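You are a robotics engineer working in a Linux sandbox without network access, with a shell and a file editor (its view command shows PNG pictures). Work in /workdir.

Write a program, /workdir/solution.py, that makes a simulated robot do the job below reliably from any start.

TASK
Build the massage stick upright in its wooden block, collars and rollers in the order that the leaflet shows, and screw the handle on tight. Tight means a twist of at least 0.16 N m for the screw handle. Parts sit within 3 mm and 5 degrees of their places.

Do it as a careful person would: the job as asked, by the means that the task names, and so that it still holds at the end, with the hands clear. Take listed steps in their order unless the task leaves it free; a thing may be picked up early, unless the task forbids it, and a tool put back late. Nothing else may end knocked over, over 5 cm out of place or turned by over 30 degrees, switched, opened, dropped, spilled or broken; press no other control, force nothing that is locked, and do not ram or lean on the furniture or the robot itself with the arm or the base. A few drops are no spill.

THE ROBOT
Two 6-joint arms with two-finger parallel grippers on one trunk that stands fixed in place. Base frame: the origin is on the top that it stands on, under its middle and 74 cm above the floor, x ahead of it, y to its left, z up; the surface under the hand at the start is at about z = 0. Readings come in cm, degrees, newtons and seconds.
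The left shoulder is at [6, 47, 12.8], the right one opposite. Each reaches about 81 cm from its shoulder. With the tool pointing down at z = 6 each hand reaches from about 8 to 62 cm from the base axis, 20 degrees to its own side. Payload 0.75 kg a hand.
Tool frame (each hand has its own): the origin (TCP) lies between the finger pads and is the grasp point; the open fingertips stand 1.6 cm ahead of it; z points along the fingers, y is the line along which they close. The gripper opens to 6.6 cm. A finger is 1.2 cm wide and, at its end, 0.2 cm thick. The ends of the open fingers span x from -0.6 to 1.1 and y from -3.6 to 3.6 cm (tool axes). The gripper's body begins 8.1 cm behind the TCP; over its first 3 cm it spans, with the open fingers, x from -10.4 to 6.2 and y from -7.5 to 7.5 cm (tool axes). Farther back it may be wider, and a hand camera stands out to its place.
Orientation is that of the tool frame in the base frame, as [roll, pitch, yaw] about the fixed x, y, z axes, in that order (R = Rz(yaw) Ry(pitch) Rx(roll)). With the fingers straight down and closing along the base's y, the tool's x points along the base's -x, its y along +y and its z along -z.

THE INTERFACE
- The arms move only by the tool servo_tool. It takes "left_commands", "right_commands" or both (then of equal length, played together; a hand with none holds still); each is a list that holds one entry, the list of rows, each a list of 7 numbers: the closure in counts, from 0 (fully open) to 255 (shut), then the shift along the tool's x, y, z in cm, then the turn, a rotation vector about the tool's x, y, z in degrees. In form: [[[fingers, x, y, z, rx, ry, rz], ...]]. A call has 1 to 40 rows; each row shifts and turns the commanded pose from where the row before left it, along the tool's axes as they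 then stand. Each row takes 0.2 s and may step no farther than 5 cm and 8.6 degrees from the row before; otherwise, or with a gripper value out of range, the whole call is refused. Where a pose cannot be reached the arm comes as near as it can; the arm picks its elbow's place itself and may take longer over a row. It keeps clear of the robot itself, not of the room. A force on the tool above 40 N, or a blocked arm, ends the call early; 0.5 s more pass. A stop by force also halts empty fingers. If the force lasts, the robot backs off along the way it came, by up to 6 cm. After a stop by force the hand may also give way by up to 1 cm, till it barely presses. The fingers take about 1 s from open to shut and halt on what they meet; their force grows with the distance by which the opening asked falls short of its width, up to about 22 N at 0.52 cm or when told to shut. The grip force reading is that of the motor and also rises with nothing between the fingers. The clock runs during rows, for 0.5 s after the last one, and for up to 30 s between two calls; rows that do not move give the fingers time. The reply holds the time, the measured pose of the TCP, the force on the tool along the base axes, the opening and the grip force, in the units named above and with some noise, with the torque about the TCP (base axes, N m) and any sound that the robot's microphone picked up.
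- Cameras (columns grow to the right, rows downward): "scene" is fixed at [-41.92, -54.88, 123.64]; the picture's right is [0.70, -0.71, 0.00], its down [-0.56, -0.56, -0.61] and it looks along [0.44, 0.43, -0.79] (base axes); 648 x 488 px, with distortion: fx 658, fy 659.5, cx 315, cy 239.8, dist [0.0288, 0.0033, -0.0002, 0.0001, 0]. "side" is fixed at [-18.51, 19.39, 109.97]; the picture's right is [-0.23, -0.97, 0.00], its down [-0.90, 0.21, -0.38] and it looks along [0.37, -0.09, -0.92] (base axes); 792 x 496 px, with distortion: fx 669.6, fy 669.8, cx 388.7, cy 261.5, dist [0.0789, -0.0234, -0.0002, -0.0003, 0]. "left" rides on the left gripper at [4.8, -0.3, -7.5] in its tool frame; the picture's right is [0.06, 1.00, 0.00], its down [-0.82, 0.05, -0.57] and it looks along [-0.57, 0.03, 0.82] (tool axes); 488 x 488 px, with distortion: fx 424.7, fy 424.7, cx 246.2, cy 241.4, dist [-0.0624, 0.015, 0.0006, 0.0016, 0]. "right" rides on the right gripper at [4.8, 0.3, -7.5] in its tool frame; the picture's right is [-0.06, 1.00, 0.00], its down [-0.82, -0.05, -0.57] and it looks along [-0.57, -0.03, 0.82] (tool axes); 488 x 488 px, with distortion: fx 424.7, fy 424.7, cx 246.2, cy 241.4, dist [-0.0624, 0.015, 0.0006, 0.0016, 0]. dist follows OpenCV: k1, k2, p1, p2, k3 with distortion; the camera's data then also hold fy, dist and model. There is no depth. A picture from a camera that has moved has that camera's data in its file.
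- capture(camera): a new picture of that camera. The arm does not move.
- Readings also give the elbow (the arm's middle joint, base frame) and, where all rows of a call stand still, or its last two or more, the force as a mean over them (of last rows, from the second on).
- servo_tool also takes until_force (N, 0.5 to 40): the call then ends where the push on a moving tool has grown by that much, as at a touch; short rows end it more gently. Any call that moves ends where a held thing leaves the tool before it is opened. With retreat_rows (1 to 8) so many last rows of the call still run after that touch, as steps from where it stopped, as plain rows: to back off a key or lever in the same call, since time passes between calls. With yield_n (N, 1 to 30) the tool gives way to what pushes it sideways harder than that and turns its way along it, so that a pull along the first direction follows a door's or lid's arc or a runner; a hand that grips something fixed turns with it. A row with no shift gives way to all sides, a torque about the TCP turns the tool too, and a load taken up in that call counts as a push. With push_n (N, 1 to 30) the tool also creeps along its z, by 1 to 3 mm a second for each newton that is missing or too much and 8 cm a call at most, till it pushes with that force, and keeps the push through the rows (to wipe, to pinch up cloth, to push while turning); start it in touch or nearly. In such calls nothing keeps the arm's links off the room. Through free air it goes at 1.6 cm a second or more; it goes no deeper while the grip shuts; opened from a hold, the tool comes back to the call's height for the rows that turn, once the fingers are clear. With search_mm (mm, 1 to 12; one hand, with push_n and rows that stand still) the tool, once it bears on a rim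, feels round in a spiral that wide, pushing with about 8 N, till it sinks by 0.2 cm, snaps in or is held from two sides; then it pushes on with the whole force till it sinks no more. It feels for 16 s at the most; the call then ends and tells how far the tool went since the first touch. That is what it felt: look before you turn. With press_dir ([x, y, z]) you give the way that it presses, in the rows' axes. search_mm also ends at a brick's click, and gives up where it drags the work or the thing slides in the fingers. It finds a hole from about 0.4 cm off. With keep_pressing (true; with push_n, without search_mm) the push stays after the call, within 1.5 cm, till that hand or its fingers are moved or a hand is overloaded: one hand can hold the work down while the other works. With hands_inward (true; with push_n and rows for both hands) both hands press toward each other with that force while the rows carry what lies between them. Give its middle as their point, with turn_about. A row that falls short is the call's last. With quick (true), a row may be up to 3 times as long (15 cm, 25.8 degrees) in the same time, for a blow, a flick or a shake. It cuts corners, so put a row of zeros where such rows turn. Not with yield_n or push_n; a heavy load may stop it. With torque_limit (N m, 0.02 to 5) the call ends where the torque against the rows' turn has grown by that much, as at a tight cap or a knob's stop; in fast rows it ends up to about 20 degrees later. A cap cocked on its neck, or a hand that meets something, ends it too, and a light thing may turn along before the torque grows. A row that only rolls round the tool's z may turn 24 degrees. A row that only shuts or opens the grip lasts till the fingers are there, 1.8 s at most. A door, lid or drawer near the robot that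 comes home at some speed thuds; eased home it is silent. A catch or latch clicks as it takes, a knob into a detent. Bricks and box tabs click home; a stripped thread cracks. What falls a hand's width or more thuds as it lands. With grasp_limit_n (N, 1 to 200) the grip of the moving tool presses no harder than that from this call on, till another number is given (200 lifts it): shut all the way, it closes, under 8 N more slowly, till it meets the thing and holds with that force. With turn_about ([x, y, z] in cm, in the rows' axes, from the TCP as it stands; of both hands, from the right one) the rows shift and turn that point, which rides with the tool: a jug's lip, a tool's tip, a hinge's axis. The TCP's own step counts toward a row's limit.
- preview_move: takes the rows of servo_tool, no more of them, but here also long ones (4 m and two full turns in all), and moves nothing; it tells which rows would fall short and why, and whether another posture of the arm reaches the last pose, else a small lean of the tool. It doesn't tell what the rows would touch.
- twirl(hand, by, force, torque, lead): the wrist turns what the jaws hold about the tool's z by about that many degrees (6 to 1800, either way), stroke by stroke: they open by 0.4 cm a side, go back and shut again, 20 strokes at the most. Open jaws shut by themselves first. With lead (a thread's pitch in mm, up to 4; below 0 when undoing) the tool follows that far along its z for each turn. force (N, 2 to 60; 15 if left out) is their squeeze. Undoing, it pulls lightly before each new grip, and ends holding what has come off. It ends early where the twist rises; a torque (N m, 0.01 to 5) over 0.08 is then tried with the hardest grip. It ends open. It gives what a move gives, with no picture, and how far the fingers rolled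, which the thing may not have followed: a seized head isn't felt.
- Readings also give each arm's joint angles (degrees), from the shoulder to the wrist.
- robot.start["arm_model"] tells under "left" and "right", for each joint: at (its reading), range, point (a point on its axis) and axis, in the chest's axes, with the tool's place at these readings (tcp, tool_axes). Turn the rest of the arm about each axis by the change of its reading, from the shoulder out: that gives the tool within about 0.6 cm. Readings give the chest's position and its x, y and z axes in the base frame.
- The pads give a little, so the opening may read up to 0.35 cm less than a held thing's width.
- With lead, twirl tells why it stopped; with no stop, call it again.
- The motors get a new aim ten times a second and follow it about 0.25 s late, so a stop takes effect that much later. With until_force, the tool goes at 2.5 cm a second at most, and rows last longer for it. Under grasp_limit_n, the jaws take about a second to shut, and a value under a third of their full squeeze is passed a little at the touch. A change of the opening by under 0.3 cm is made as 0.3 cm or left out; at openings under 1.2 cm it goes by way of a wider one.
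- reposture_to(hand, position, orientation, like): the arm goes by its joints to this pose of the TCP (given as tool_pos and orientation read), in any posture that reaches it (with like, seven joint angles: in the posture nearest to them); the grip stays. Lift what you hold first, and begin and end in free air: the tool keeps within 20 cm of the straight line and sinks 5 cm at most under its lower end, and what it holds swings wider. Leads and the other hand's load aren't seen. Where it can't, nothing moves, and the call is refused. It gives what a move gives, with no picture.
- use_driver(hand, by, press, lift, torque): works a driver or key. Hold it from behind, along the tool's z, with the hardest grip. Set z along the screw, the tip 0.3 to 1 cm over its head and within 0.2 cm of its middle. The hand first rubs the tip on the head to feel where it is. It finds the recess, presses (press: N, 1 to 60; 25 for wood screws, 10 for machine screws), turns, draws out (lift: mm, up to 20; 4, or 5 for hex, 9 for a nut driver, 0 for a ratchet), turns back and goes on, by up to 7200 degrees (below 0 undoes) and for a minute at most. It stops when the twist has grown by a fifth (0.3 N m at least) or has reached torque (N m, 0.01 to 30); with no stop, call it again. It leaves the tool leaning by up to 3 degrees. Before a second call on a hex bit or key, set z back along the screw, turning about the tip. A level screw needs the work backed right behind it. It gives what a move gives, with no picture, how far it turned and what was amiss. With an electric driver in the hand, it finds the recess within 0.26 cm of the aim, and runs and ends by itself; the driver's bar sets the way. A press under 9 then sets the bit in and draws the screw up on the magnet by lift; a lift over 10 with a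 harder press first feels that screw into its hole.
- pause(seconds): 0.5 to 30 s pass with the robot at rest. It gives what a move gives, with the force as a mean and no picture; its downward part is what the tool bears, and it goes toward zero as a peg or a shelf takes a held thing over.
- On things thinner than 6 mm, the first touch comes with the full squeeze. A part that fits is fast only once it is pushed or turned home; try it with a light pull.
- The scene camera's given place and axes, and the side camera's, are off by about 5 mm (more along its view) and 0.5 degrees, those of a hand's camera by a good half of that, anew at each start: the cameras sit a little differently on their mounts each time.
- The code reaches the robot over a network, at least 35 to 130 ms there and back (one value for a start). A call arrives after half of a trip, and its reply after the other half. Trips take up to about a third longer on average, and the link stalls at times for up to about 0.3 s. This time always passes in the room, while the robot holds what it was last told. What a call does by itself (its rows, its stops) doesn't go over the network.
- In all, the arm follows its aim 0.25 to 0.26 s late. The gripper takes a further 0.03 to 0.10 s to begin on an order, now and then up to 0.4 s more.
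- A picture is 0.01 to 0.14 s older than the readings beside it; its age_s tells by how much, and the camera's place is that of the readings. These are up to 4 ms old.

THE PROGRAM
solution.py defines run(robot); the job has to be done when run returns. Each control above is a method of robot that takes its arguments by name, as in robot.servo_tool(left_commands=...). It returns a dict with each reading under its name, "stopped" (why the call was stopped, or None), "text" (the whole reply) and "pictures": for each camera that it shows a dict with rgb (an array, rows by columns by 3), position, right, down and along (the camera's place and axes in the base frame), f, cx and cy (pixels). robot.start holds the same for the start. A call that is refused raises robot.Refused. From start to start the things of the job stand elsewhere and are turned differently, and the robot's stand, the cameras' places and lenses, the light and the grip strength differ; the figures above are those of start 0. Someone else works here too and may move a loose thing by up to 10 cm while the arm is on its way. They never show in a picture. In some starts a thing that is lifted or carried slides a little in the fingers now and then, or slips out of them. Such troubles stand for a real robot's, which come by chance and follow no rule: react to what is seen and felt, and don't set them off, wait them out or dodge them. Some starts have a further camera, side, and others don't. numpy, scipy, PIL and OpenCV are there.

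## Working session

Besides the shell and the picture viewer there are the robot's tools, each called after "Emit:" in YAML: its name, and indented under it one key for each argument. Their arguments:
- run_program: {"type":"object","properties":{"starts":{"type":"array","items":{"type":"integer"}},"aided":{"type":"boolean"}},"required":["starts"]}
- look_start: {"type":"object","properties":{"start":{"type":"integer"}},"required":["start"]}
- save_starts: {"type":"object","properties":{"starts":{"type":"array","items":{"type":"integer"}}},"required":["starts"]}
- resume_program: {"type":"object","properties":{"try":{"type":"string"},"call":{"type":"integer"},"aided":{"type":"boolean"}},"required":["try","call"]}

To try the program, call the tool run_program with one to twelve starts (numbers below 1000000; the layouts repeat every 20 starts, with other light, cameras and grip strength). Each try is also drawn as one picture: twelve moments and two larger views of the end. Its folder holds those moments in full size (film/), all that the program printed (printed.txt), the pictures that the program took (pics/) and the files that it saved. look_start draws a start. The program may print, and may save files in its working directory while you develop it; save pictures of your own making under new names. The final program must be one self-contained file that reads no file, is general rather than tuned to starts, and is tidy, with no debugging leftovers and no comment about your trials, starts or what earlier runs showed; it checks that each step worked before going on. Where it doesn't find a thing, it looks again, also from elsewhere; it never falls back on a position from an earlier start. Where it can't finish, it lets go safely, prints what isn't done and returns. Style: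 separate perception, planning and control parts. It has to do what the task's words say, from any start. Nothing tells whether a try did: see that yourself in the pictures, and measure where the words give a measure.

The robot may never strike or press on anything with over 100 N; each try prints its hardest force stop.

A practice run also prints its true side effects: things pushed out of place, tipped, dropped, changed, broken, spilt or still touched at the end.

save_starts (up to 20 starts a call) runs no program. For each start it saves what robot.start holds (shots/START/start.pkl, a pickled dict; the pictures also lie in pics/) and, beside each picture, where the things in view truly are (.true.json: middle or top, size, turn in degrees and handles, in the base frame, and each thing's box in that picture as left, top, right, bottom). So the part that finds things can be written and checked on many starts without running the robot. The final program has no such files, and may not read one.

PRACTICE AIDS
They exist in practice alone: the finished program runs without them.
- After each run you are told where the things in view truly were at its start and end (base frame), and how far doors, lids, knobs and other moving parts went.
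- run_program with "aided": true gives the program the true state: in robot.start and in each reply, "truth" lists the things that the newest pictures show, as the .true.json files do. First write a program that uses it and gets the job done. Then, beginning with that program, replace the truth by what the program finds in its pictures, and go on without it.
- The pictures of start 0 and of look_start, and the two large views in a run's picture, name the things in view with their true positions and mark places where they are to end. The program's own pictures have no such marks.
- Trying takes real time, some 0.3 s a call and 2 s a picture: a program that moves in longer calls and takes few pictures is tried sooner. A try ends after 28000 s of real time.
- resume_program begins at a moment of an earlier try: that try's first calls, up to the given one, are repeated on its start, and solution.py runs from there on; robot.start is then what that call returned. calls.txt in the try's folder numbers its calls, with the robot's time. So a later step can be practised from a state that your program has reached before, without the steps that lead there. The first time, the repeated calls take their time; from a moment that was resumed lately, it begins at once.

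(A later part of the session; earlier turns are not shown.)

```bash
cd /workdir && cat src/z_dev.py; cat replay.py; cat ed.py; cat sv.py; cat tmp/t6.py; cat tmp/t9.py; ls runs; ls runs/014_start3 | head -30
```

```text
import pickle as _pickle, time as _time, os as _os
np.set_printoptions(suppress=True, linewidth=200, precision=2, legacy='1.25')
_S = {'n': 0, 'truth': {}, 'views': [], 'robot': None, 'out': '.'}
def log(*a):
    print(f"[{_S['n']}]", *[f"{x.kind}{x.centre}{x.axis}q{x.quality:.2f}" if isinstance(x, Part) else round(float(x), 2) if isinstance(x, (float, np.floating)) else x for x in a], flush=True)
def truth_of(name):
    return [(t.get('centre'), t.get('yaw'), t.get('tilt')) for t in _S['truth'] if name in t['name']]
def truth_error(part):
    ts = truth_of(part.kind)
    if not ts: return ''
    t = min(ts, key=lambda t: norm(part.centre - t[0])); return f"err{part.centre - t[0]} tilt {t[2]}"
def check_scene(scene):
    for p in scene.parts: log('  part', p)
    log('  foot', scene.foot, heading(scene.plate[:3, 0]))
def _flush():
    for n, v in _S['views']:
        im = v.rgb[:, :, ::-1].copy(); im[v.clear == 0] //= 2; im[v.clear == 0, 0] += 30
        for e, m in v.dbg:
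            for pts, c in ((m, (0, 255, 0)), (e, (0, 0, 255))):
                for p in np.round(pts).astype(int):
                    if 0 <= p[0] < im.shape[1] and 0 <= p[1] < im.shape[0]: im[p[1], p[0]] = c
        if v.dbg or not _os.path.exists(f"{_S['out']}/v{n}.png"): cv2.imwrite(f"{_S['out']}/v{n}.png", im)
    _S['views'] = []
def seen_view(v):
    if len(_S['views']) > 20: _flush()
    _S['views'].append((_S['ids'].get(id(v.rgb), 0), v))
class _Rec:
    def __init__(s, robot):
        s.r = robot; s.start = robot.start; s.Refused = robot.Refused; s.f = open('rec.pkl', 'wb') if _S['out'] == '.' else None; _S['ids'] = {}
        if s.f: _pickle.dump(s.start, s.f)
    def __getattr__(s, name):
        def call(**kw):
            o = getattr(s.r, name)(**kw); _S['n'] += 1
            if s.f: _pickle.dump((name, kw, o), s.f); s.f.flush()
            if o.get('truth'): _S['truth'] = o['truth']
            for p in (o.get('pictures') or {}).values(): _S['ids'][id(p['rgb'])] = _S['n']
            t = o.get('text', '')
            if o.get('stopped'): log('STOPPED', o['stopped'])
            for line in t.split('\n'):
                if 'heard' in line or 'short by' in line or 'as near as' in line: log('TEXT', line[:230])
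            return o
        return call
_run = run
def run(robot):
    t = _time.time(); c = _time.process_time()
    try: _run(_Rec(robot))
    finally: _flush(); log('END real', _time.time() - t, 'cpu', _time.process_time() - c)
import sys,glob,pickle,os
def records(run):
    d=(glob.glob(f'/workdir/runs/{run}') or glob.glob(f'/workdir/runs/{run}_*'))[0]; f=open(d+'/rec.pkl','rb'); out=[]
    try:
        while True: out.append(pickle.load(f))
    except EOFError: return d,out
class Done(BaseException): pass
class Fake:
    class Refused(Exception): pass
    def __init__(s,rec,upto): s.start=rec[0]; s.rec=rec; s.k=0; s.upto=upto
    def __getattr__(s,name):
        def call(**kw):
            s.k+=1
            if s.k>=len(s.rec) or s.k>s.upto: raise Done
            if s.rec[s.k][0]!=name: print('DIVERGED',s.k,name); raise Done
            return s.rec[s.k][2]
        return call
def replay(run,upto=10**9,own=True,quiet=True):
    """own: with the run's own program. Returns its globals; g['VIEWS'][n] are (picture, frame, wood, clear, tool)"""
    d,rec=records(run); g={'__name__':'__main__'}
    exec(compile(open(d+'/solution.py' if own else '/workdir/solution.py').read(),'solution.py','exec'),g)
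    os.makedirs('/workdir/tmp/replay',exist_ok=True); g['_S']['out']='/workdir/tmp/replay'
    if quiet: g['log']=lambda *a:None
    g['VIEWS']={}; sv=g['seen_view']
    def seen(v):
        n=g['_S']['ids'][id(v.rgb)]; g['VIEWS'][n]=(list(rec[n][2]['pictures'].values())[0],v.frame,[a for a in g['JOB'].arms if a.side==rec[n][1]['camera']][0].wood,v.clear,v.tool)
        if not quiet: sv(v)
    g['seen_view']=seen
    init=g['Job'].__init__
    def i2(s,r): g['JOB']=s; init(s,r)
    g['Job'].__init__=i2; g['REC']=rec
    try: g['run'](Fake(rec,upto))
    except Done: pass
    return g
def fresh():
    g={'__name__':'__main__'}; exec(compile(''.join(open(f).read() for f in sorted(glob.glob('/workdir/src/[a-ez]_*.py'))),'src','exec'),g); return g
def view(G,g,n):
    p,f,w,c,t=g['VIEWS'][n]; v=G['View'](p,f,w); v.clear=c; v.tool=t; return v
if __name__=='__main__': replay(sys.argv[1],int(sys.argv[2]) if len(sys.argv)>2 else 10**9,False,False)
import glob
def rep(old,new,count=1):
    hits=[f for f in sorted(glob.glob('/workdir/src/[a-ez]_*.py')) if old in open(f).read()]
    n=sum(open(f).read().count(old) for f in hits)
    assert n==count or (count==0 and n), (n,old[:80])
    for f in hits:
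        s=open(f).read(); open(f,'w').write(s.replace(old,new))
def between(a,b,new):
    hits=[f for f in sorted(glob.glob('/workdir/src/[a-ez]_*.py')) if a in open(f).read()]
    assert len(hits)==1,(hits,a)
    s=open(hits[0]).read(); i=s.index(a); j=s.index(b,i+1) if b else len(s); open(hits[0],'w').write(s[:i]+new+s[j:])
import sys,glob
from lib import *
ims=[]; d=None
for k in sys.argv[2:]:
    if ':' in k: r,k=k.split(':'); d=(glob.glob(f'runs/{r}') or glob.glob(f'runs/{r}_*') or ['tmp/replay'])[0]
    im=cv2.imread(f'{d}/v{k}.png'); im=(255*(im/255.)**.8).astype(np.uint8); cv2.putText(im,k,(5,20),0,.7,(0,255,255),2); ims.append(im)
n=int(sys.argv[1]); o=tile(ims,n)
if n>3: o=cv2.resize(o,None,fx=3/n,fy=3/n,interpolation=cv2.INTER_AREA)
cv2.imwrite('tmp/a.png',o)
import sys,time; sys.path.insert(0,'.')
from lib import load as ld
exec(open('solution.py').read())
class FR:
    def __init__(s,st): s.start=st
    def capture(s,camera): return s.start
def put(arm,q):
    t=arm.chain.tool(q); arm.reply=dict(arm.reply); arm.reply[arm.side+'_tool_pos']=t[:3,3]; arm.reply[arm.side+'_orientation']=Rotation.from_matrix(t[:3,:3]).as_euler('xyz',True)
Arm.play=lambda s,p,**k: put(s,p[-1])
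def setup(s):
    st,T=ld(s); j=Job(FR(st)); sc=j.scene
    y=[2.5,5,5,0,7.5,10,10,10,10,10,0,10,0,10,0,0,10,5,10,7.5][s]
    sc.foot=Part('foot',np.array([13.5,y,7.4]),UP); sc.plate=pose([13.5,y,0]); sc.stud=np.array([13.5,y,28.])
    for t in T:
        if t['name']=='leaflet': c=np.array(t['centre'])+9.65*towards(t['yaw']-90); sc.leaflet=np.array([c[0],c[1],t['yaw']+270])
        for k in RINGS+('handle',):
            if k in t['name'] and 'rod' not in t['name']: sc.parts.append(Part(k,np.array(t['centre']),towards(t['yaw']) if k=='handle' else UP))
    return j
if __name__=='__main__':
  j=setup(0); a=j.arms[1]
  for x,y,az,ti in SURVEY:
    q=a.chain.solve(pose([x,y,36.],hand_axes(az,ti))); print(q.round(),j.planner.clearance(a,q[None],floor=28))
  log=lambda *a:None
  for s in range(20):
    j=setup(s); t0=time.time(); out=[]
    for a in j.arms: a.rise(36)
    for a in j.arms: j.park(a)
    for k in RINGS+('handle',):
        F=j.planner.fetchings(k)
        for p in j.scene.parts:
            if p.kind==k:
                f=[f for f in F if f[2] is p]
                out.append(f"{k[0]}{f[0][1].side[0]}{f[0][0]:.1f}" if f else f"{k[0]} NONE {p.centre} {[[round(m,1) for m,g in j.planner.grasps(a,p,False)[:1]] for a in j.arms]}")
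    if F:
        _,a,p,g=F[0]; l=as_load(p,g); az=j.planner.mountings(a,l)[0][1]; j.scene.parts=[]; h=j.planner.holds(j.planner.other(a))
        out.append(f"az {az:.0f} {np.round(j.planner.stroke(a,l,az))} hold {len(h)} {j.planner.other(a).chain.solve(h[0][1]).round() if h else ''}")
    print(s,' '.join(out),round(time.time()-t0,1))
import sys; sys.path.insert(0,'.')
from replay import *
G=fresh(); globals().update(G)
d,rec=records(sys.argv[1]); st=rec[0]; a,b=int(sys.argv[2]),int(sys.argv[3])
meas=lambda o,h:pose(o[h+'_tool_pos'],Rotation.from_euler('xyz',o[h+'_orientation'],True).as_matrix())
for h in ('left','right'):
    C=Chain(st['arm_model'][h],st['chest position']); D=np.eye(4); L=[]
    for n,(name,kw,o) in enumerate(rec[1:],1):
        if h+'_commands' in kw and name=='servo_tool' and n<=b:
            for r in kw[h+'_commands'][0]: D=D@pose(r[1:4],rotation(r[4:]))
            L.append((n,D,meas(o,h),o))
    M0=meas(st,h)
    f=least_squares(lambda x:np.ravel([np.r_[(M0@pose(x[:3],rotation(x[3:]))@D-M)[:3,3]*[1,1,.3]] for n,D,M,o in L]),np.zeros(6)); M0=M0@pose(f.x[:3],rotation(f.x[3:])); print(h,f.x)
    pc=pm=None
    for n,D,M,o in L:
        qc,qm=C.solve(M0@D),C.solve(M)
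        if n>=a and pc is not None: print(n,'dcmd',(qc-pc).round(1),'lag',(qc-qm),'xyz',(M0@D-M)[:3,3])
        pc=qc
002_start8
003_start3
004_start3
005_start3
006_start3
007_start3
008_start3
009_start3
010_start3
011_start1
011_start12
011_start18
011_start6
012_start3
013_start3
014_start3
calls.txt
film
film.png
pics
printed.txt
rec.pkl
solution.py
v101.png
v103.png
v11.png
v122.png
v124.png
v126.png
v13.png
v137.png
v140.png
v16.png
v161.png
v163.png
v165.png
v167.png
v178.png
v18.png
v180.png
v20.png
v200.png
v202.png
v204.png
v206.png
v208.png
```

```bash
cd /workdir && grep -n "stud\|RING\|SETBACK\|on stack\|watch\|fetch\|load" runs/014_start3/printed.txt | cut -c1-220 | head -80
```

```text
61:[48] RING collar
62:[48]   fetch right collar[ 33.83 -25.34   0.5 ][0. 0. 1.]q1.00 7.25
78:[65]     load collar[ 0.38 -0.02  1.2 ][ 0.44  0.   -0.9 ]q1.00 was [0.33 0.   1.23] err[-0.46  0.21  0.13] tilt 1
80:[67]     load collar[ 0.39 -0.01  1.19][ 0.44 -0.   -0.9 ]q1.00 was [ 0.38 -0.02  1.2 ] err[-0.41  0.1   0.17] tilt 1
81:[67] stud [12.94  0.08 27.49] 0.71
102:[86]     watch foot[12.39 -0.65  7.77][0. 0. 1.]q0.55
103:[86]     on stack 0.89 [ 0.06 -0.05  0.26] 1.0
104:[86] RING knobbly
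105:[86]   fetch right knobbly[  8.93 -24.47   1.2 ][0. 0. 1.]q1.00 7.19
119:[101]     load knobbly[ 0.35 -0.01  0.31][ 0.44 -0.   -0.9 ]q1.00 was [0.25 0.   0.44] err[-0.49  0.11  0.18] tilt 1
121:[103]     load knobbly[ 0.35 -0.01  0.31][ 0.44 -0.   -0.9 ]q1.00 was [ 0.35 -0.01  0.31] err[-0.38  0.1   0.16] tilt 1
122:[103] stud [13.    0.08 28.12] 0.79
143:[122]     watch foot[12.78 -0.22  7.47][0. 0. 1.]q0.55
144:[122]     on stack 0.84 [-0.01  0.    0.2 ] 0.89
145:[122] RING smooth
146:[122]   fetch left smooth[ 0.98 10.3   1.2 ][0. 0. 1.]q0.96 6.59
160:[137]     load smooth[0.28 0.01 0.49][ 0.44 -0.   -0.9 ]q0.89 was [0.14 0.   0.62] err[-0.31  0.21  0.13] tilt 0
163:[140]     load smooth[0.28 0.01 0.49][ 0.44 -0.   -0.9 ]q0.90 was [0.28 0.01 0.49] err[-0.34  0.13  0.05] tilt 1
164:[140] stud [13.12  0.04 26.95] 0.4
186:[161]     watch foot[15.43  2.97 11.06][0. 0. 1.]q0.38
188:[163]     watch foot[12.9  -0.01  6.8 ][0. 0. 1.]q0.65
189:[163]     on stack 0.78 [-0.05  0.03  0.64] 1.0
190:[163] RING ribbed
191:[163]   fetch left ribbed[ 9.55 32.87  1.2 ][0. 0. 1.]q1.00 6.9
205:[178]     load ribbed[0.44 0.03 0.39][ 0.44  0.   -0.9 ]q0.97 was [0.35 0.   0.51] err[-0.33  0.16  0.23] tilt 2
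207:[180]     load ribbed[0.44 0.03 0.39][ 0.44  0.   -0.9 ]q0.94 was [0.44 0.03 0.39] err[-0.32  0.11  0.11] tilt 2
208:[180] stud [13.1  0.  26.8] 0.4
229:[200]     watch foot[12.77 -0.54  6.25][0. 0. 1.]q0.49
230:[200]     on stack 0.81 [ 0.01 -0.01  1.18] 0.68
232:[202]     watch foot[12.85  0.08  6.85][0. 0. 1.]q0.68
233:[202]     on stack 0.92 [ 0.04 -0.05  1.16] 0.81
235:[204]     watch foot[12.9  -0.45  6.26][0. 0. 1.]q0.48
236:[204]     on stack 0.9 [-0.05  0.01  1.12] 0.86
237:[204] SETBACK the ribbed is not in its place
238:[204]   fetch left ribbed[18.23 12.77  1.2 ][0. 0. 1.]q1.00 6.48
252:[219]     load ribbed[0.34 0.02 0.51][ 0.44  0.   -0.9 ]q0.86 was [0.18 0.   0.53] err[-0.41  0.08  0.21] tilt 2
255:[222]     load ribbed[0.34 0.01 0.51][ 0.44  0.   -0.9 ]q0.94 was [0.34 0.02 0.51] err[-0.36  0.14  0.15] tilt 2
256:[222] stud [13.12 -0.04 26.8 ] 0.37
279:[244]     watch foot[13.    0.12  7.01][0. 0. 1.]q0.63
280:[244]     on stack 0.67 [ 0.04 -0.03  1.15] 1.0
282:[246]     watch foot[12.77 -0.16  6.59][0. 0. 1.]q0.57
283:[246]     on stack 0.7 [ 0.1  -0.08  1.13] 1.0
285:[248]     watch foot[12.93 -0.41  6.32][0. 0. 1.]q0.49
286:[248]     on stack 0.66 [ 0.02 -0.01  1.11] 1.0
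287:[248] SETBACK the ribbed is not in its place
316:[289] SETBACK no ribbed is in sight and in reach
344:[329] SETBACK no ribbed is in sight and in reach
372:[369] SETBACK no ribbed is in sight and in reach
400:[409] SETBACK no ribbed is in sight and in reach
```

View /workdir/runs/014_start3/film.png

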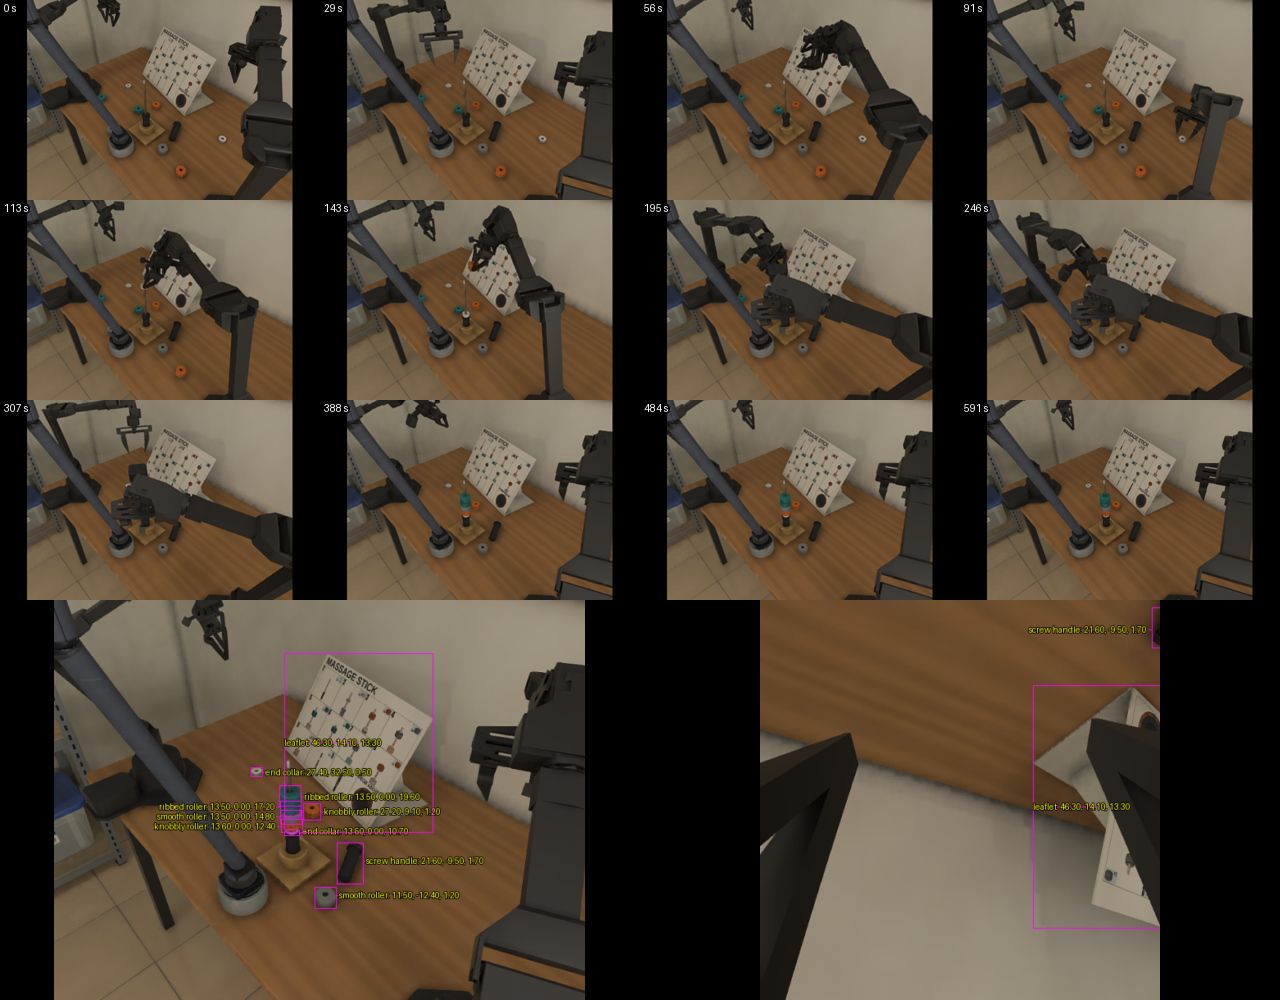

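```bash
cd /workdir && python3 sv.py 3 014:65 101 137 178 222 200
```

```text
(no output)
```

View /workdir/tmp/a.png

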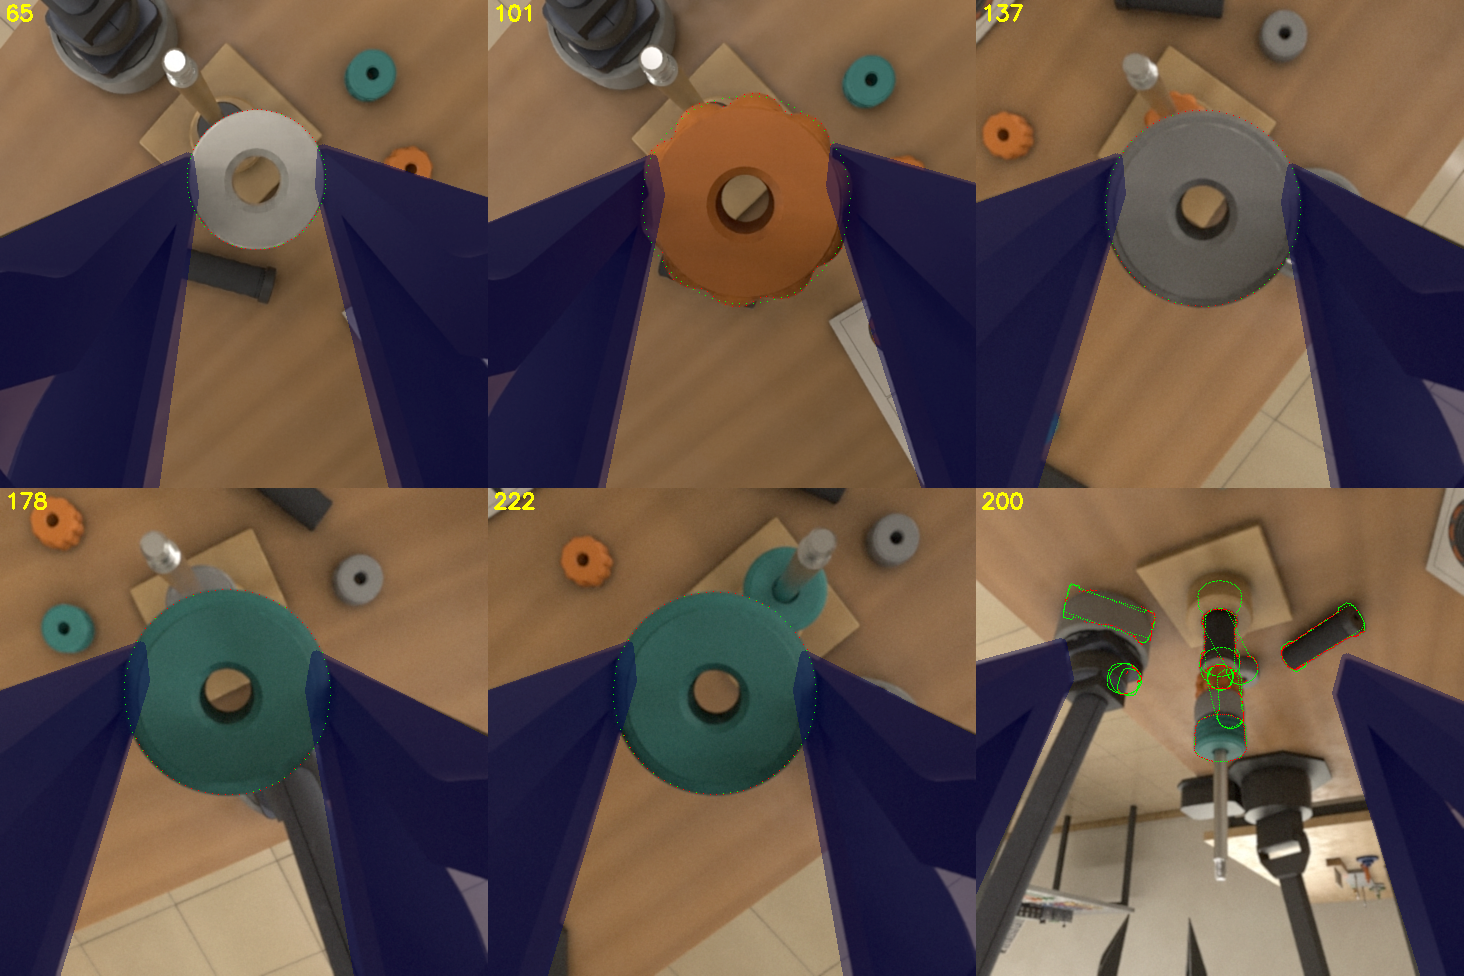

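```bash
cd /workdir && sed -n 120,213p src/p0.py; for r in 008 009 010; do echo == $r; tail -n 14 runs/${r}_start3/printed.txt | cut -c1-330; done
```

```text
        offset, fall = find_edges(-view.cool if kind == 'knobbly' else view.cool, pixels[rim], normals, max(2.0, round(share * size)))
        edges = pixels[rim] + normals * offset[:, None]
        good = (fall > 0.08) & (sample(view.plain, edges + 3 * normals) < 0.7) & (sample(image, edges - 3 * normals) > 0.45)
        if good.sum() < 25:
            return centre, 0.0
        slack = 0.4 + size * (0.05 if kind == "knobbly" else 0.005)
        misfit = lambda c: np.sum((view.project(c + body[rim]) - edges) * normals, 1)[good]
        centre = least_squares(misfit, centre, loss="cauchy", f_scale=slack).x
    view.dbg = getattr(view, 'dbg', []) + [(edges[good], view.project(centre + body[rim]))]
    return centre, np.sum(np.abs(misfit(centre)) < 2 * slack) / len(normals)


def find_rings(view):
    found = []
    for kind, profile in PROFILE.items():
        half, radius = np.max(profile, 0)
        mask = cv2.morphologyEx(view.mask(kind).astype(np.uint8), cv2.MORPH_OPEN, np.ones((3, 3)))
        _, _, stats, middles = cv2.connectedComponentsWithStats(mask)
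        for stat, pixel in zip(stats[1:], middles[1:]):
            guess = view.on_level(pixel, half)
            area = np.pi * (radius * view.focal[0] / ((guess - view.pos) @ view.axes[:, 2])) ** 2
            if 0.25 < stat[4] / area < 2.0 and stat[4] > 30:
                centre, quality = fit_ring(view, kind, guess)
                if quality > 0.5:
                    found.append((kind, centre, quality))
    return found


GRIP = [(0.0, 1.7), (0.1, 1.8), (0.75, 1.8), (1.2, 1.5), (9.2, 1.48), (9.4, 1.35)]


def handle_outline(view, mouth, axis):
    """Pixels and outward normals along the outline of the screw handle, whose hole is at mouth."""
    sight = view.pos - mouth
    height = sight @ axis
    toward = sight - height * axis
    away = np.linalg.norm(toward)
    toward = toward / away
    across = np.cross(axis, toward)
    points, outs = [], []
    for z, r in [(z, 1.8) for z in np.linspace(0.2, 0.65, 4)] + [(z, 1.49) for z in np.linspace(1.5, 9.0, 26)]:
        c = min(r / away, 0.99)
        for side in (-1, 1):
            out = c * toward + side * np.sqrt(1 - c * c) * across
            points.append(mouth + z * axis + r * out)
            outs.append((out, axis))
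    for z, r, sign in ((0.03, 1.76, -1), (9.35, 1.42, 1)):
        far = sign * (height - z) > 0
        for a in np.radians(np.linspace(-55, 55, 16)):
            out = (-1 if far else 1) * np.cos(a) * toward + np.sin(a) * across
            points.append(mouth + z * axis + r * out)
            outs.append((sign * axis, np.cross(axis, out)))
    points, outs = np.array(points), np.array(outs)
    pixels = view.project(points)
    normals = unit(view.project(points + 0.01 * outs[:, 1]) - pixels)[:, ::-1] * [1, -1]
    normals *= np.sign(np.sum(normals * (view.project(points + 0.01 * outs[:, 0]) - pixels), 1))[:, None]
    return pixels, normals


def fit_handle(view, mouth, axis, reaches=(0.6, 0.4, 0.25, 0.15), trust=(0.3, 10.0)):
    frame = basis(axis)
    mouth = np.array(mouth, float)
    pose = lambda x: (mouth + x[:3], unit(frame @ [x[3], x[4], 1]))
    image = -np.minimum(view.grey, 1.0) + 1.5 * np.minimum(view.cool, 0.15)
    x = np.zeros(5)
    for reach in reaches:
        pixels, normals = handle_outline(view, *pose(x))
        scale = view.focal[0] / np.linalg.norm(mouth + 4 * axis - view.pos)
        offset, fall = find_edges(image, pixels, normals, max(2.0, round(reach * scale)))
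        edges = pixels + normals * offset[:, None]
        good = (fall > 0.1) & (sample(view.light, edges - 3 * normals) < -0.3)
        if good.sum() < 20:
            return (*pose(x), 0.0)
        slack = 0.4 + 0.03 * scale
        misfit = lambda x: np.sum((handle_outline(view, *pose(x))[0] - edges) * normals, 1)[good]
        x = least_squares(lambda x: np.r_[misfit(x), x[:3] * trust[0], x[3:] * trust[1]], x, loss="cauchy", f_scale=slack).x
    view.dbg = getattr(view, 'dbg', []) + [(edges[good], handle_outline(view, *pose(x))[0])]
    return (*pose(x), np.sum(np.abs(misfit(x)) < 1.5 * slack) / len(good))


def find_handles(view):
    mask = cv2.morphologyEx(view.mask("handle").astype(np.uint8), cv2.MORPH_OPEN, np.ones((3, 3)))
    count, labels, stats, _ = cv2.connectedComponentsWithStats(mask)
    found = []
    for k in range(1, count):
        if stats[k, 4] < 60:
            continue
        spots = view.on_level(np.argwhere(labels == k)[::1 + stats[k, 4] // 2000, ::-1], 1.7)
        spread, ways = np.linalg.eigh(np.cov(spots.T))
        width, length = np.sqrt(12 * spread[1:])
        if 2.0 < width < 5.5 and 6.5 < length < 13.5:
            fits = [fit_handle(view, spots.mean(0) - 4.6 * way, way) for way in (ways[:, 2], -ways[:, 2])]
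            found.append(max(fits, key=lambda fit: fit[2]))
    return found
== 008
d t=58.8 cmd [13.73 -0.37 30.7 ] err [ 0.06 -0.09  0.05] [-0.1 -0.8  0.3] F [0.5, -0.2, 1.3] [-0.06, -0.03, 0.08] w 2.9 
    [('screw', [13.5, 0.0, 32.9], -76.0, 2), ('handl', [13.5, 0.0, 14.6], -90.0, 0), ('woode', [13.5, 0.0, 2.3], -90.0, 0)]
d t=60.0 cmd [13.73 -0.37 30.2 ] err [ 0.02 -0.09 -0.07] [-0.4 -0.4  0.3] F [-0.5, -1.2, 1.8] [-0.23, 0.01, 0.08] w 2.9 
    [('screw', [13.4, 0.0, 32.2], -77.0, 0), ('handl', [13.5, 0.1, 14.6], -90.0, 0), ('woode', [13.6, 0.1, 2.3], -90.0, 0)]
d t=61.2 cmd [13.73 -0.37 29.7 ] err [0.02 0.01 0.41] [ 0.2  0.2 -0.1] F [1.9, 0.7, 6.2] [-0.23, 0.07, 0.06] w 2.9 
    [('screw', [13.4, 0.2, 32.2], -77.0, 0), ('handl', [13.5, 0.2, 14.6], -91.0, 0), ('woode', [13.6, 0.1, 2.3], -90.0, 0)]
t t=63.0 cmd [13.73 -0.37 29.7 ] err [0.03 0.16 0.53] [0.7 0.6 0. ] F [0.6, 0.5, 7.5] [0.15, 0.19, 0.11] w 2.9 
    [('screw', [13.7, 0.5, 32.2], -97.0, 1), ('handl', [13.6, 0.3, 14.6], -93.0, 1), ('woode', [13.6, 0.1, 2.3], -90.0, 0)]
t t=64.8 cmd [13.73 -0.37 29.7 ] err [-0.13  0.15  0.7 ] [ 1.4  0.9 -0.1] F [-0.6, 1.2, 7.7] [-0.03, 0.41, 0.05] w 2.9 
    [('screw', [13.9, 0.4, 32.2], -117.0, 1), ('handl', [13.7, 0.2, 14.6], -94.0, 1), ('woode', [13.6, 0.1, 2.3], -90.0, 0)]
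t t=66.6 cmd [13.73 -0.37 29.7 ] err [-0.46 -0.03  0.66] [1.5 0.7 0.4] F [-1.3, -0.1, 6.3] [0.27, 0.33, 0.1] w 2.9 
    [('screw', [13.9, 0.0, 32.2], -137.0, 1), ('handl', [13.7, 0.1, 14.6], -96.0, 1), ('woode', [13.6, 0.1, 2.3], -90.0, 0)]
t t=68.4 cmd [13.73 -0.37 29.7 ] err [-0.5  -0.04  0.67] [ 2.3 -0.   0.3] F [-1.3, -1.2, 6.8] [0.37, 0.41, 0.16] w 2.9 
    [('screw', [14.0, -0.2, 32.2], -157.0, 1), ('handl', [13.8, 0.0, 14.6], -96.0, 1), ('woode', [13.6, 0.1, 2.3], -90.0, 0)]
== 009
    [('screw', [14.4, -0.3, 32.1], -157.0, 2), ('handl', [13.9, -0.1, 14.6], -129.0, 2)]
    [('screw', [14.2, -0.1, 32.1], 113.0, 1), ('handl', [13.8, 0.1, 14.6], -135.0, 1)]
t t=120.0 cmd [13.73 -0.37 29.52] err [-0.29 -0.08  0.39] [1.5 0.8 0.2] F [0.3, -2.1, 1.8] [0.38, 0.35, 0.05] w 3.45 
    [('screw', [14.4, -0.2, 32.1], 26.0, 2), ('handl', [13.9, 0.0, 14.6], -142.0, 2)]
    [('screw', [14.2, -0.2, 32.0], -68.0, 1), ('handl', [13.8, 0.0, 14.6], -147.0, 1)]
    [('screw', [14.2, -0.2, 32.0], -156.0, 1), ('handl', [13.8, 0.0, 14.6], -153.0, 1)]
    [('screw', [14.3, -0.1, 32.0], 116.0, 1), ('handl', [13.9, 0.0, 14.6], -159.0, 2)]
t t=154.2 cmd [13.73 -0.37 29.4 ] err [-0.33  0.04  0.7 ] [1.8 1.2 0.1] F [-0.1, -1.0, 2.7] [0.42, 0.44, 0.09] w 2.9 
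    [('screw', [14.3, -0.1, 31.9], 28.0, 1), ('handl', [13.9, 0.0, 14.6], -164.0, 2)]
    [('screw', [14.3, -0.1, 31.9], -61.0, 1), ('handl', [13.9, 0.0, 14.6], -167.0, 2)]
    [('screw', [14.4, -0.2, 31.9], -150.0, 2), ('handl', [13.9, 0.0, 14.6], -173.0, 2)]
    [('screw', [14.5, 0.0, 31.9], 117.0, 2), ('handl', [14.0, 0.1, 14.6], -177.0, 2)]
t t=188.2 cmd [13.73 -0.37 29.28] err [-0.1   0.02  0.99] [2.  1.  0.3] F [-1.9, -1.4, 2.3] [0.4, 0.5, 0.09] w 2.83 
    [('screw', [14.4, -0.2, 31.8], 30.0, 2), ('handl', [13.9, 0.0, 14.6], -178.0, 2)]
== 010
3 [0.39, 0.43, 0.14] [0.05, 0.27, -0.08] 2.83 None [([14.1, 0.1, 31.7], 26.0), ([14.1, 0.2, 14.6], -175.0)]
4 [0.52, 0.36, 0.12] [0.18, 0.2, -0.1] 2.83 None [([14.1, 0.1, 31.7], -65.0), ([14.1, 0.2, 14.6], -174.0)]
5 [0.51, 0.41, 0.13] [0.26, 0.25, -0.07] 2.83 None [([14.0, 0.0, 31.6], -156.0), ([14.0, 0.2, 14.6], -174.0)]
6 [0.48, 0.52, 0.09] [0.07, 0.2, -0.03] 2.83 None [([13.9, 0.0, 31.6], 113.0), ([14.0, 0.2, 14.6], -174.0)]
7 [0.46, 0.42, 0.14] [0.19, 0.29, -0.04] 2.83 None [([14.0, 0.0, 31.6], 23.0), ([14.0, 0.2, 14.6], -174.0)]
8 [0.35, 0.53, 0.11] [0.14, 0.24, -0.05] 2.85 None [([14.0, 0.0, 31.5], -68.0), ([14.1, 0.2, 14.6], -173.0)]
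9 [0.41, 0.43, 0.38] [0.26, 0.24, -0.29] 2.85 None [([13.8, 0.1, 31.5], -156.0), ([14.0, 0.3, 14.6], -174.0)]
10 [0.35, 0.61, 0.62] [-0.24, 0.35, -0.58] 2.9 None [([13.6, 0.3, 31.6], 127.0), ([14.0, 1.2, 14.7], 113.0)]
11 [0.3, 0.45, 0.55] [0.06, 0.36, -0.44] 2.9 None [([14.0, 0.3, 31.7], 73.0), ([14.2, 1.4, 14.9], 60.0)]
12 [0.2, 0.27, 0.44] [-0.12, 0.54, -0.39] 2.85 None [([14.3, 0.4, 31.9], 27.0), ([14.4, 1.7, 15.1], 13.0)]
13 [0.14, 0.13, 0.1] [-0.03, 0.75, -0.09] 2.67 None [([14.7, 0.8, 32.0], 7.0), ([14.5, 1.9, 15.2], -7.0)]
14 [0.08, 0.13, 0.11] [-0.05, 0.8, -0.15] 2.65 None [([14.6, 0.8, 32.2], -16.0), ([14.4, 2.0, 15.3], -30.0)]
STOP stopped in row 7 (right hand): the held thing left the tool; the commanded pose is now the measured one
15 [0.07, 0.0, -0.02] [-0.14, 0.05, -0.01] 0.0 None [([12.9, 2.7, 32.3], -18.0), ([13.8, 2.5, 15.4], -32.0)]
```

```bash
cd /workdir && sed -n 76,101p runs/014_start3/printed.txt | cut -c1-170; sed -n 158,184p runs/014_start3/printed.txt | cut -c1-170; python3 tmp/t9.py 014 135 158 | cut -c1-170
```

```text
[63]       settle [ 0.1   0.06 -0.45] [-0.14 -0.16  1.19  0.06 -0.8  -0.41]
[64]       settle [-0.01  0.07  0.05] [ 0.03  0.17 -0.35  0.06  0.11  0.33]
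[65]     load collar[ 0.38 -0.02  1.2 ][ 0.44  0.   -0.9 ]q1.00 was [0.33 0.   1.23] err[-0.46  0.21  0.13] tilt 1
[66]       settle [ 0.01 -0.02 -0.2 ] [ 0.08  0.17  0.04 -0.22  0.19  0.28]
[67]     load collar[ 0.39 -0.01  1.19][ 0.44 -0.   -0.9 ]q1.00 was [ 0.38 -0.02  1.2 ] err[-0.41  0.1   0.17] tilt 1
[67] stud [12.94  0.08 27.49] 0.71
[68]       settle [-0.02  0.5  -0.55] [ 0.28  1.3  -0.93 -0.12  0.16  0.2 ]
[69]       settle [ 0.01 -0.11 -0.03] [-0.13 -0.23  0.42  0.17 -0.08 -0.24]
[70]       creep [-0.03 -0.21  0.  ] 0.61 lag 0 [0.7 3.4 2.6] [-0.15 -1.19  3.06  0.18 -1.99 -1.29]
[71]       creep [-0.01 -0.29  0.  ] -0.23 lag 0 [2.  5.8 2.6] [-0.16 -1.14  1.37  0.15 -0.85 -0.49]
[72]       settle [ 0.09  0.08 -0.06] [-0.05  0.35 -0.43 -0.06  0.25  0.33]
[73]       creep [ 0.03 -0.02  0.  ] 3.91 lag 0 [2.  4.9 3.5] [-0.01 -1.24  9.31  0.07 -7.25 -3.09]
[74]       creep [-0.05 -0.01  0.  ] 3.5 lag 0.08 [1.2 4.4 2.5] [ 0.1  -1.29  8.6   0.04 -6.87 -2.78]
[75]       creep [-0.02  0.07 -0.  ] 2.96 lag 0.04 [1.6 5.1 1.8] [ 0.09 -0.8   6.85  0.06 -5.66 -2.38]
[76]       creep [-0.03  0.02 -0.  ] 2.43 lag 0.01 [1.7 5.1 3. ] [ 0.08 -0.7   5.67  0.05 -4.66 -1.97]
[77]       creep [-0.09 -0.03  0.  ] 1.97 lag 0.05 [1.4 4.9 3.2] [ 0.13 -0.47  4.41  0.02 -3.48 -1.62]
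[78]       creep [-0.01 -0.03  0.  ] 1.52 lag 0.1 [1.6 5.8 2.2] [ 0.02 -0.23  3.21  0.04 -2.5  -1.43]
[79]       creep [ 0.02  0.04 -0.  ] 1.4 lag 0.48 [1.5 3.3 2. ] [-0.02 -0.1   2.81  0.11 -2.3  -1.09]
[80]       creep [ 0.07  0.03 -0.  ] 0.76 lag 0.35 [2.2 3.2 2.2] [-0.13 -0.11  1.66  0.21 -1.45 -0.74]
[81]       creep [ 0.04 -0.04  0.  ] 0.27 lag 0.36 [1.6 4.6 1.9] [-0.13 -0.16  0.79  0.17 -0.61 -0.38]
[82]       creep [ 0.07  0.03 -0.  ] -0.25 lag 0.15 [1.5 4.5 2. ] [-0.14 -0.07 -0.31  0.15  0.1   0.01]
[83] TEXT heard: thud
[84] calib 56 size [2.77 0.28 1.65 0.88] xy med/90 [0.03 0.06] range% 0.5
[84]     [ 0.17  0.64  0.34  0.48  1.45  2.18  0.    0.04  0.01  0.11  0.08  0.    0.38  0.32 -0.1  -0.38  0.05 -0.06]
[84]     [ 0.27  0.45  0.15  0.66  0.49  3.41  0.    0.04  0.01 -0.03 -0.02 -0.   -0.09 -0.36 -0.01  0.28 -0.1   0.15]
[85]     travel right [ -0.93 -17.03  29.25] [118.  -6.  88. -23.  87.  61.] miss [ 0.41 -0.23 -0.14]
[135]       settle [ 0.03  0.14 -0.6 ] [-0.05 -0.12  1.19  0.2  -0.33  0.01]
[136]       settle [0.06 0.04 0.25] [ 0.29 -0.1  -0.39 -0.5   0.22  0.27]
[137]     load smooth[0.28 0.01 0.49][ 0.44 -0.   -0.9 ]q0.89 was [0.14 0.   0.62] err[-0.31  0.21  0.13] tilt 0
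[138]       settle [-0.09  0.23  0.43] [-0.3  -0.81  0.36  0.44 -0.29 -0.48]
[139]       settle [-0.1   0.02  0.06] [-0.32 -0.12  0.1   0.39 -0.06 -0.51]
[140]     load smooth[0.28 0.01 0.49][ 0.44 -0.   -0.9 ]q0.90 was [0.28 0.01 0.49] err[-0.34  0.13  0.05] tilt 1
[140] stud [13.12  0.04 26.95] 0.4
[141]       settle [ 0.09 -0.58 -0.36] [ 0.21  1.15 -0.89 -0.34 -0.18  0.61]
[142]       settle [ 0.15  0.11 -0.01] [ 0.24 -0.04  0.   -0.15  0.23  0.4 ]
[143]       creep [ 0.1   0.22 -0.  ] 1.31 lag 0.36 [-0.1 -0.6  2.3] [ 0.11 -0.62  3.25  0.1  -2.14 -0.84]
[144]       creep [-0.    0.11 -0.  ] 0.61 lag 0.01 [ 0.  -2.5  2. ] [-0.02 -0.61  2.06  0.1  -1.64 -0.61]
[145]       creep [-0.2   0.07  0.  ] -0.12 lag 0 [-0.1 -5.3  1.4] [-0.26 -0.57  0.66  0.08 -0.64 -0.46]
[146]       settle [-0.14 -0.01  0.16] [-0.25 -0.21  0.09  0.19 -0.19  0.09]
[147]       settle [0.08 0.03 0.02] [ 0.19  0.1  -0.25 -0.24  0.31  0.55]
[148]       creep [ 0.07  0.04 -0.  ] 4.03 lag 0.15 [ 0.3 -4.8  2.3] [ 0.06 -0.52  8.34  0.41 -7.47 -1.77]
[149]       creep [ 0.11  0.02 -0.  ] 3.44 lag 0.06 [-0.3 -5.1  1.9] [-0.01 -0.51  7.31  0.69 -6.74 -1.69]
[150]       creep [-0.08  0.02  0.  ] 3.0 lag 0.12 [ 0.  -5.6  2. ] [-0.32 -0.32  6.17  0.85 -5.59 -1.76]
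[151]       creep [-0.18 -0.04  0.  ] 2.47 lag 0.09 [ 0.6 -6.1  2.3] [-0.27 -0.42  5.33  0.39 -5.12 -1.12]
[152]       creep [-0.05  0.04  0.  ] 1.88 lag 0.0 [-0.4 -5.2  1.2] [-0.01 -0.02  3.52  0.05 -3.14 -0.64]
[153]       creep [-0.04  0.04  0.  ] 1.67 lag 0.29 [ 0.5 -3.9  2.1] [-0.04  0.03  3.05  0.13 -2.67 -0.62]
[154]       creep [ 0.02 -0.07  0.  ] 1.05 lag 0.17 [ 0.3 -4.   2.1] [ 0.05  0.03  1.99  0.05 -2.09 -0.29]
[155]       creep [ 0.07 -0.03 -0.  ] 0.7 lag 0.32 [ 1.1 -2.2  0.6] [ 0.1   0.    1.35  0.07 -1.42 -0.3 ]
[156]       creep [ 0.13  0.03 -0.  ] 0.19 lag 0.31 [ 0.1 -3.2  0.5] [ 0.08 -0.01  0.39  0.22 -0.33 -0.29]
[157]       creep [-0.01  0.    0.  ] -0.22 lag 0.13 [ 0.2 -4.2  2. ] [-0.05 -0.   -0.41  0.07  0.41  0.07]
[159] calib 64 size [2.91 0.45 1.48 0.85] xy med/90 [0.04 0.08] range% 0.48
[159]     [ 0.18  0.66  0.54  0.55  1.38  2.18 -0.    0.04  0.05  0.18  0.25  0.    0.38  0.33 -0.09 -0.43  0.02 -0.09]
[159]     [ 0.25  0.59 -0.09  0.55  0.61  3.42 -0.    0.03  0.02  0.19 -0.06  0.   -0.1  -0.35  0.03  0.22 -0.09  0.15]
left [ 0.03 -0.13 -0.25 -0.96 -0.83  0.08]
135 dcmd [-0.3  0.1  2.9  0.6 -2.3 -0.6] lag [-0.03 -0.13  1.21  0.22 -0.82  0.18] xyz [ 0.04 -0.02 -0.55]
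136 dcmd [-0.  -0.1  1.2  0.2 -0.3  0. ] lag [ 0.26 -0.21  0.79 -0.27 -0.6   0.45] xyz [ 0.11  0.03 -0.29]
138 dcmd [ 6.8 -5.6  6.2 -3.  -2.3  6.3] lag [ 0.01 -0.91  1.    0.13 -0.83  0.07] xyz [0.03 0.24 0.15]
139 dcmd [-0.3 -0.8  0.4  0.4 -0.3 -0.5] lag [-0.31 -1.03  1.11  0.53 -0.89 -0.45] xyz [-0.08  0.26  0.2 ]
141 dcmd [-0.6  9.3 -7.7  0.2 -1.5 -1.2] lag [-0.04  0.15  0.21  0.17 -1.09  0.2 ] xyz [ 0.02 -0.35 -0.09]
142 dcmd [ 0.2  1.2 -0.9 -0.3 -0.2  0.6] lag [ 0.2   0.13  0.17  0.02 -0.84  0.6 ] xyz [ 0.17 -0.25 -0.09]
143 dcmd [ 0.2 -0.2  0.9 -0.1 -0.5  0.2] lag [ 0.33 -0.12  1.08  0.02 -1.05  0.19] xyz [ 0.27 -0.04 -0.45]
144 dcmd [ 0.1 -0.2  0.9  0.  -0.2 -0.4] lag [ 0.33 -0.37  0.78  0.02 -0.74  0.01] xyz [ 0.27  0.08 -0.1 ]
145 dcmd [-0.  -0.5  1.4  0.1 -1.1 -0.5] lag [ 0.08 -0.83  0.8   0.07 -0.85 -0.33] xyz [0.07 0.16 0.29]
146 dcmd [-0.3 -0.6  0.9  0.1 -0.8 -0.5] lag [-0.17 -1.04  0.88  0.28 -1.05 -0.25] xyz [-0.08  0.15  0.45]
147 dcmd [-0.3 -0.2  0.1  0.2 -0.2  0.1] lag [ 0.02 -0.94  0.63  0.04 -0.75  0.3 ] xyz [0.01 0.18 0.47]
148 dcmd [ 0.2 -0.   1.  -0.2 -0.7  0.3] lag [ 0.17 -0.91  0.82 -0.12 -0.8   0.28] xyz [0.08 0.21 0.32]
149 dcmd [ 0.1 -0.1  1.  -0.1 -0.7 -0.2] lag [ 0.24 -0.96  0.77  0.04 -0.81  0.18] xyz [0.19 0.22 0.4 ]
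150 dcmd [ 0.1 -0.2  1.3  0.2 -1.2 -0.4] lag [-0.   -0.95  0.88  0.44 -0.81 -0.26] xyz [0.11 0.23 0.34]
151 dcmd [-0.3 -0.1  1.1  0.5 -0.9 -0.6] lag [-0.22 -1.13  1.13  0.44 -1.19 -0.27] xyz [-0.08  0.19  0.38]
152 dcmd [-0.2 -0.3  1.4  0.1 -1.4 -0.2] lag [-0.18 -0.99  0.67  0.19 -0.61 -0.03] xyz [-0.12  0.21  0.47]
153 dcmd [ 0.   0.1  0.8 -0.2 -0.6 -0. ] lag [-0.19 -0.88  0.98  0.09 -0.69 -0.01] xyz [-0.16  0.24  0.17]
154 dcmd [-0.   0.1  0.7 -0.1 -0.5 -0.1] lag [-0.11 -0.78  0.65 -0.06 -0.6   0.23] xyz [-0.14  0.16  0.29]
155 dcmd [ 0.1  0.1  0.9 -0.  -1.1 -0. ] lag [-0.01 -0.76  0.92 -0.09 -0.98  0.18] xyz [-0.07  0.12  0.14]
156 dcmd [ 0.1  0.   0.9  0.  -1.  -0.2] lag [ 0.08 -0.75  0.9   0.09 -0.93 -0.01] xyz [0.06 0.14 0.15]
157 dcmd [ 0.1  0.   0.4  0.2 -0.4 -0.3] lag [ 0.03 -0.74  0.56  0.17 -0.6   0.04] xyz [0.05 0.14 0.33]
158 dcmd [-0.  0. -0. -0. -0.  0.] lag [ 0.09 -0.78  0.61  0.02 -0.82  0.16] xyz [0.05 0.1  0.36]
right [ 0.14  0.22  0.31  0.21 -0.5   0.29]
```

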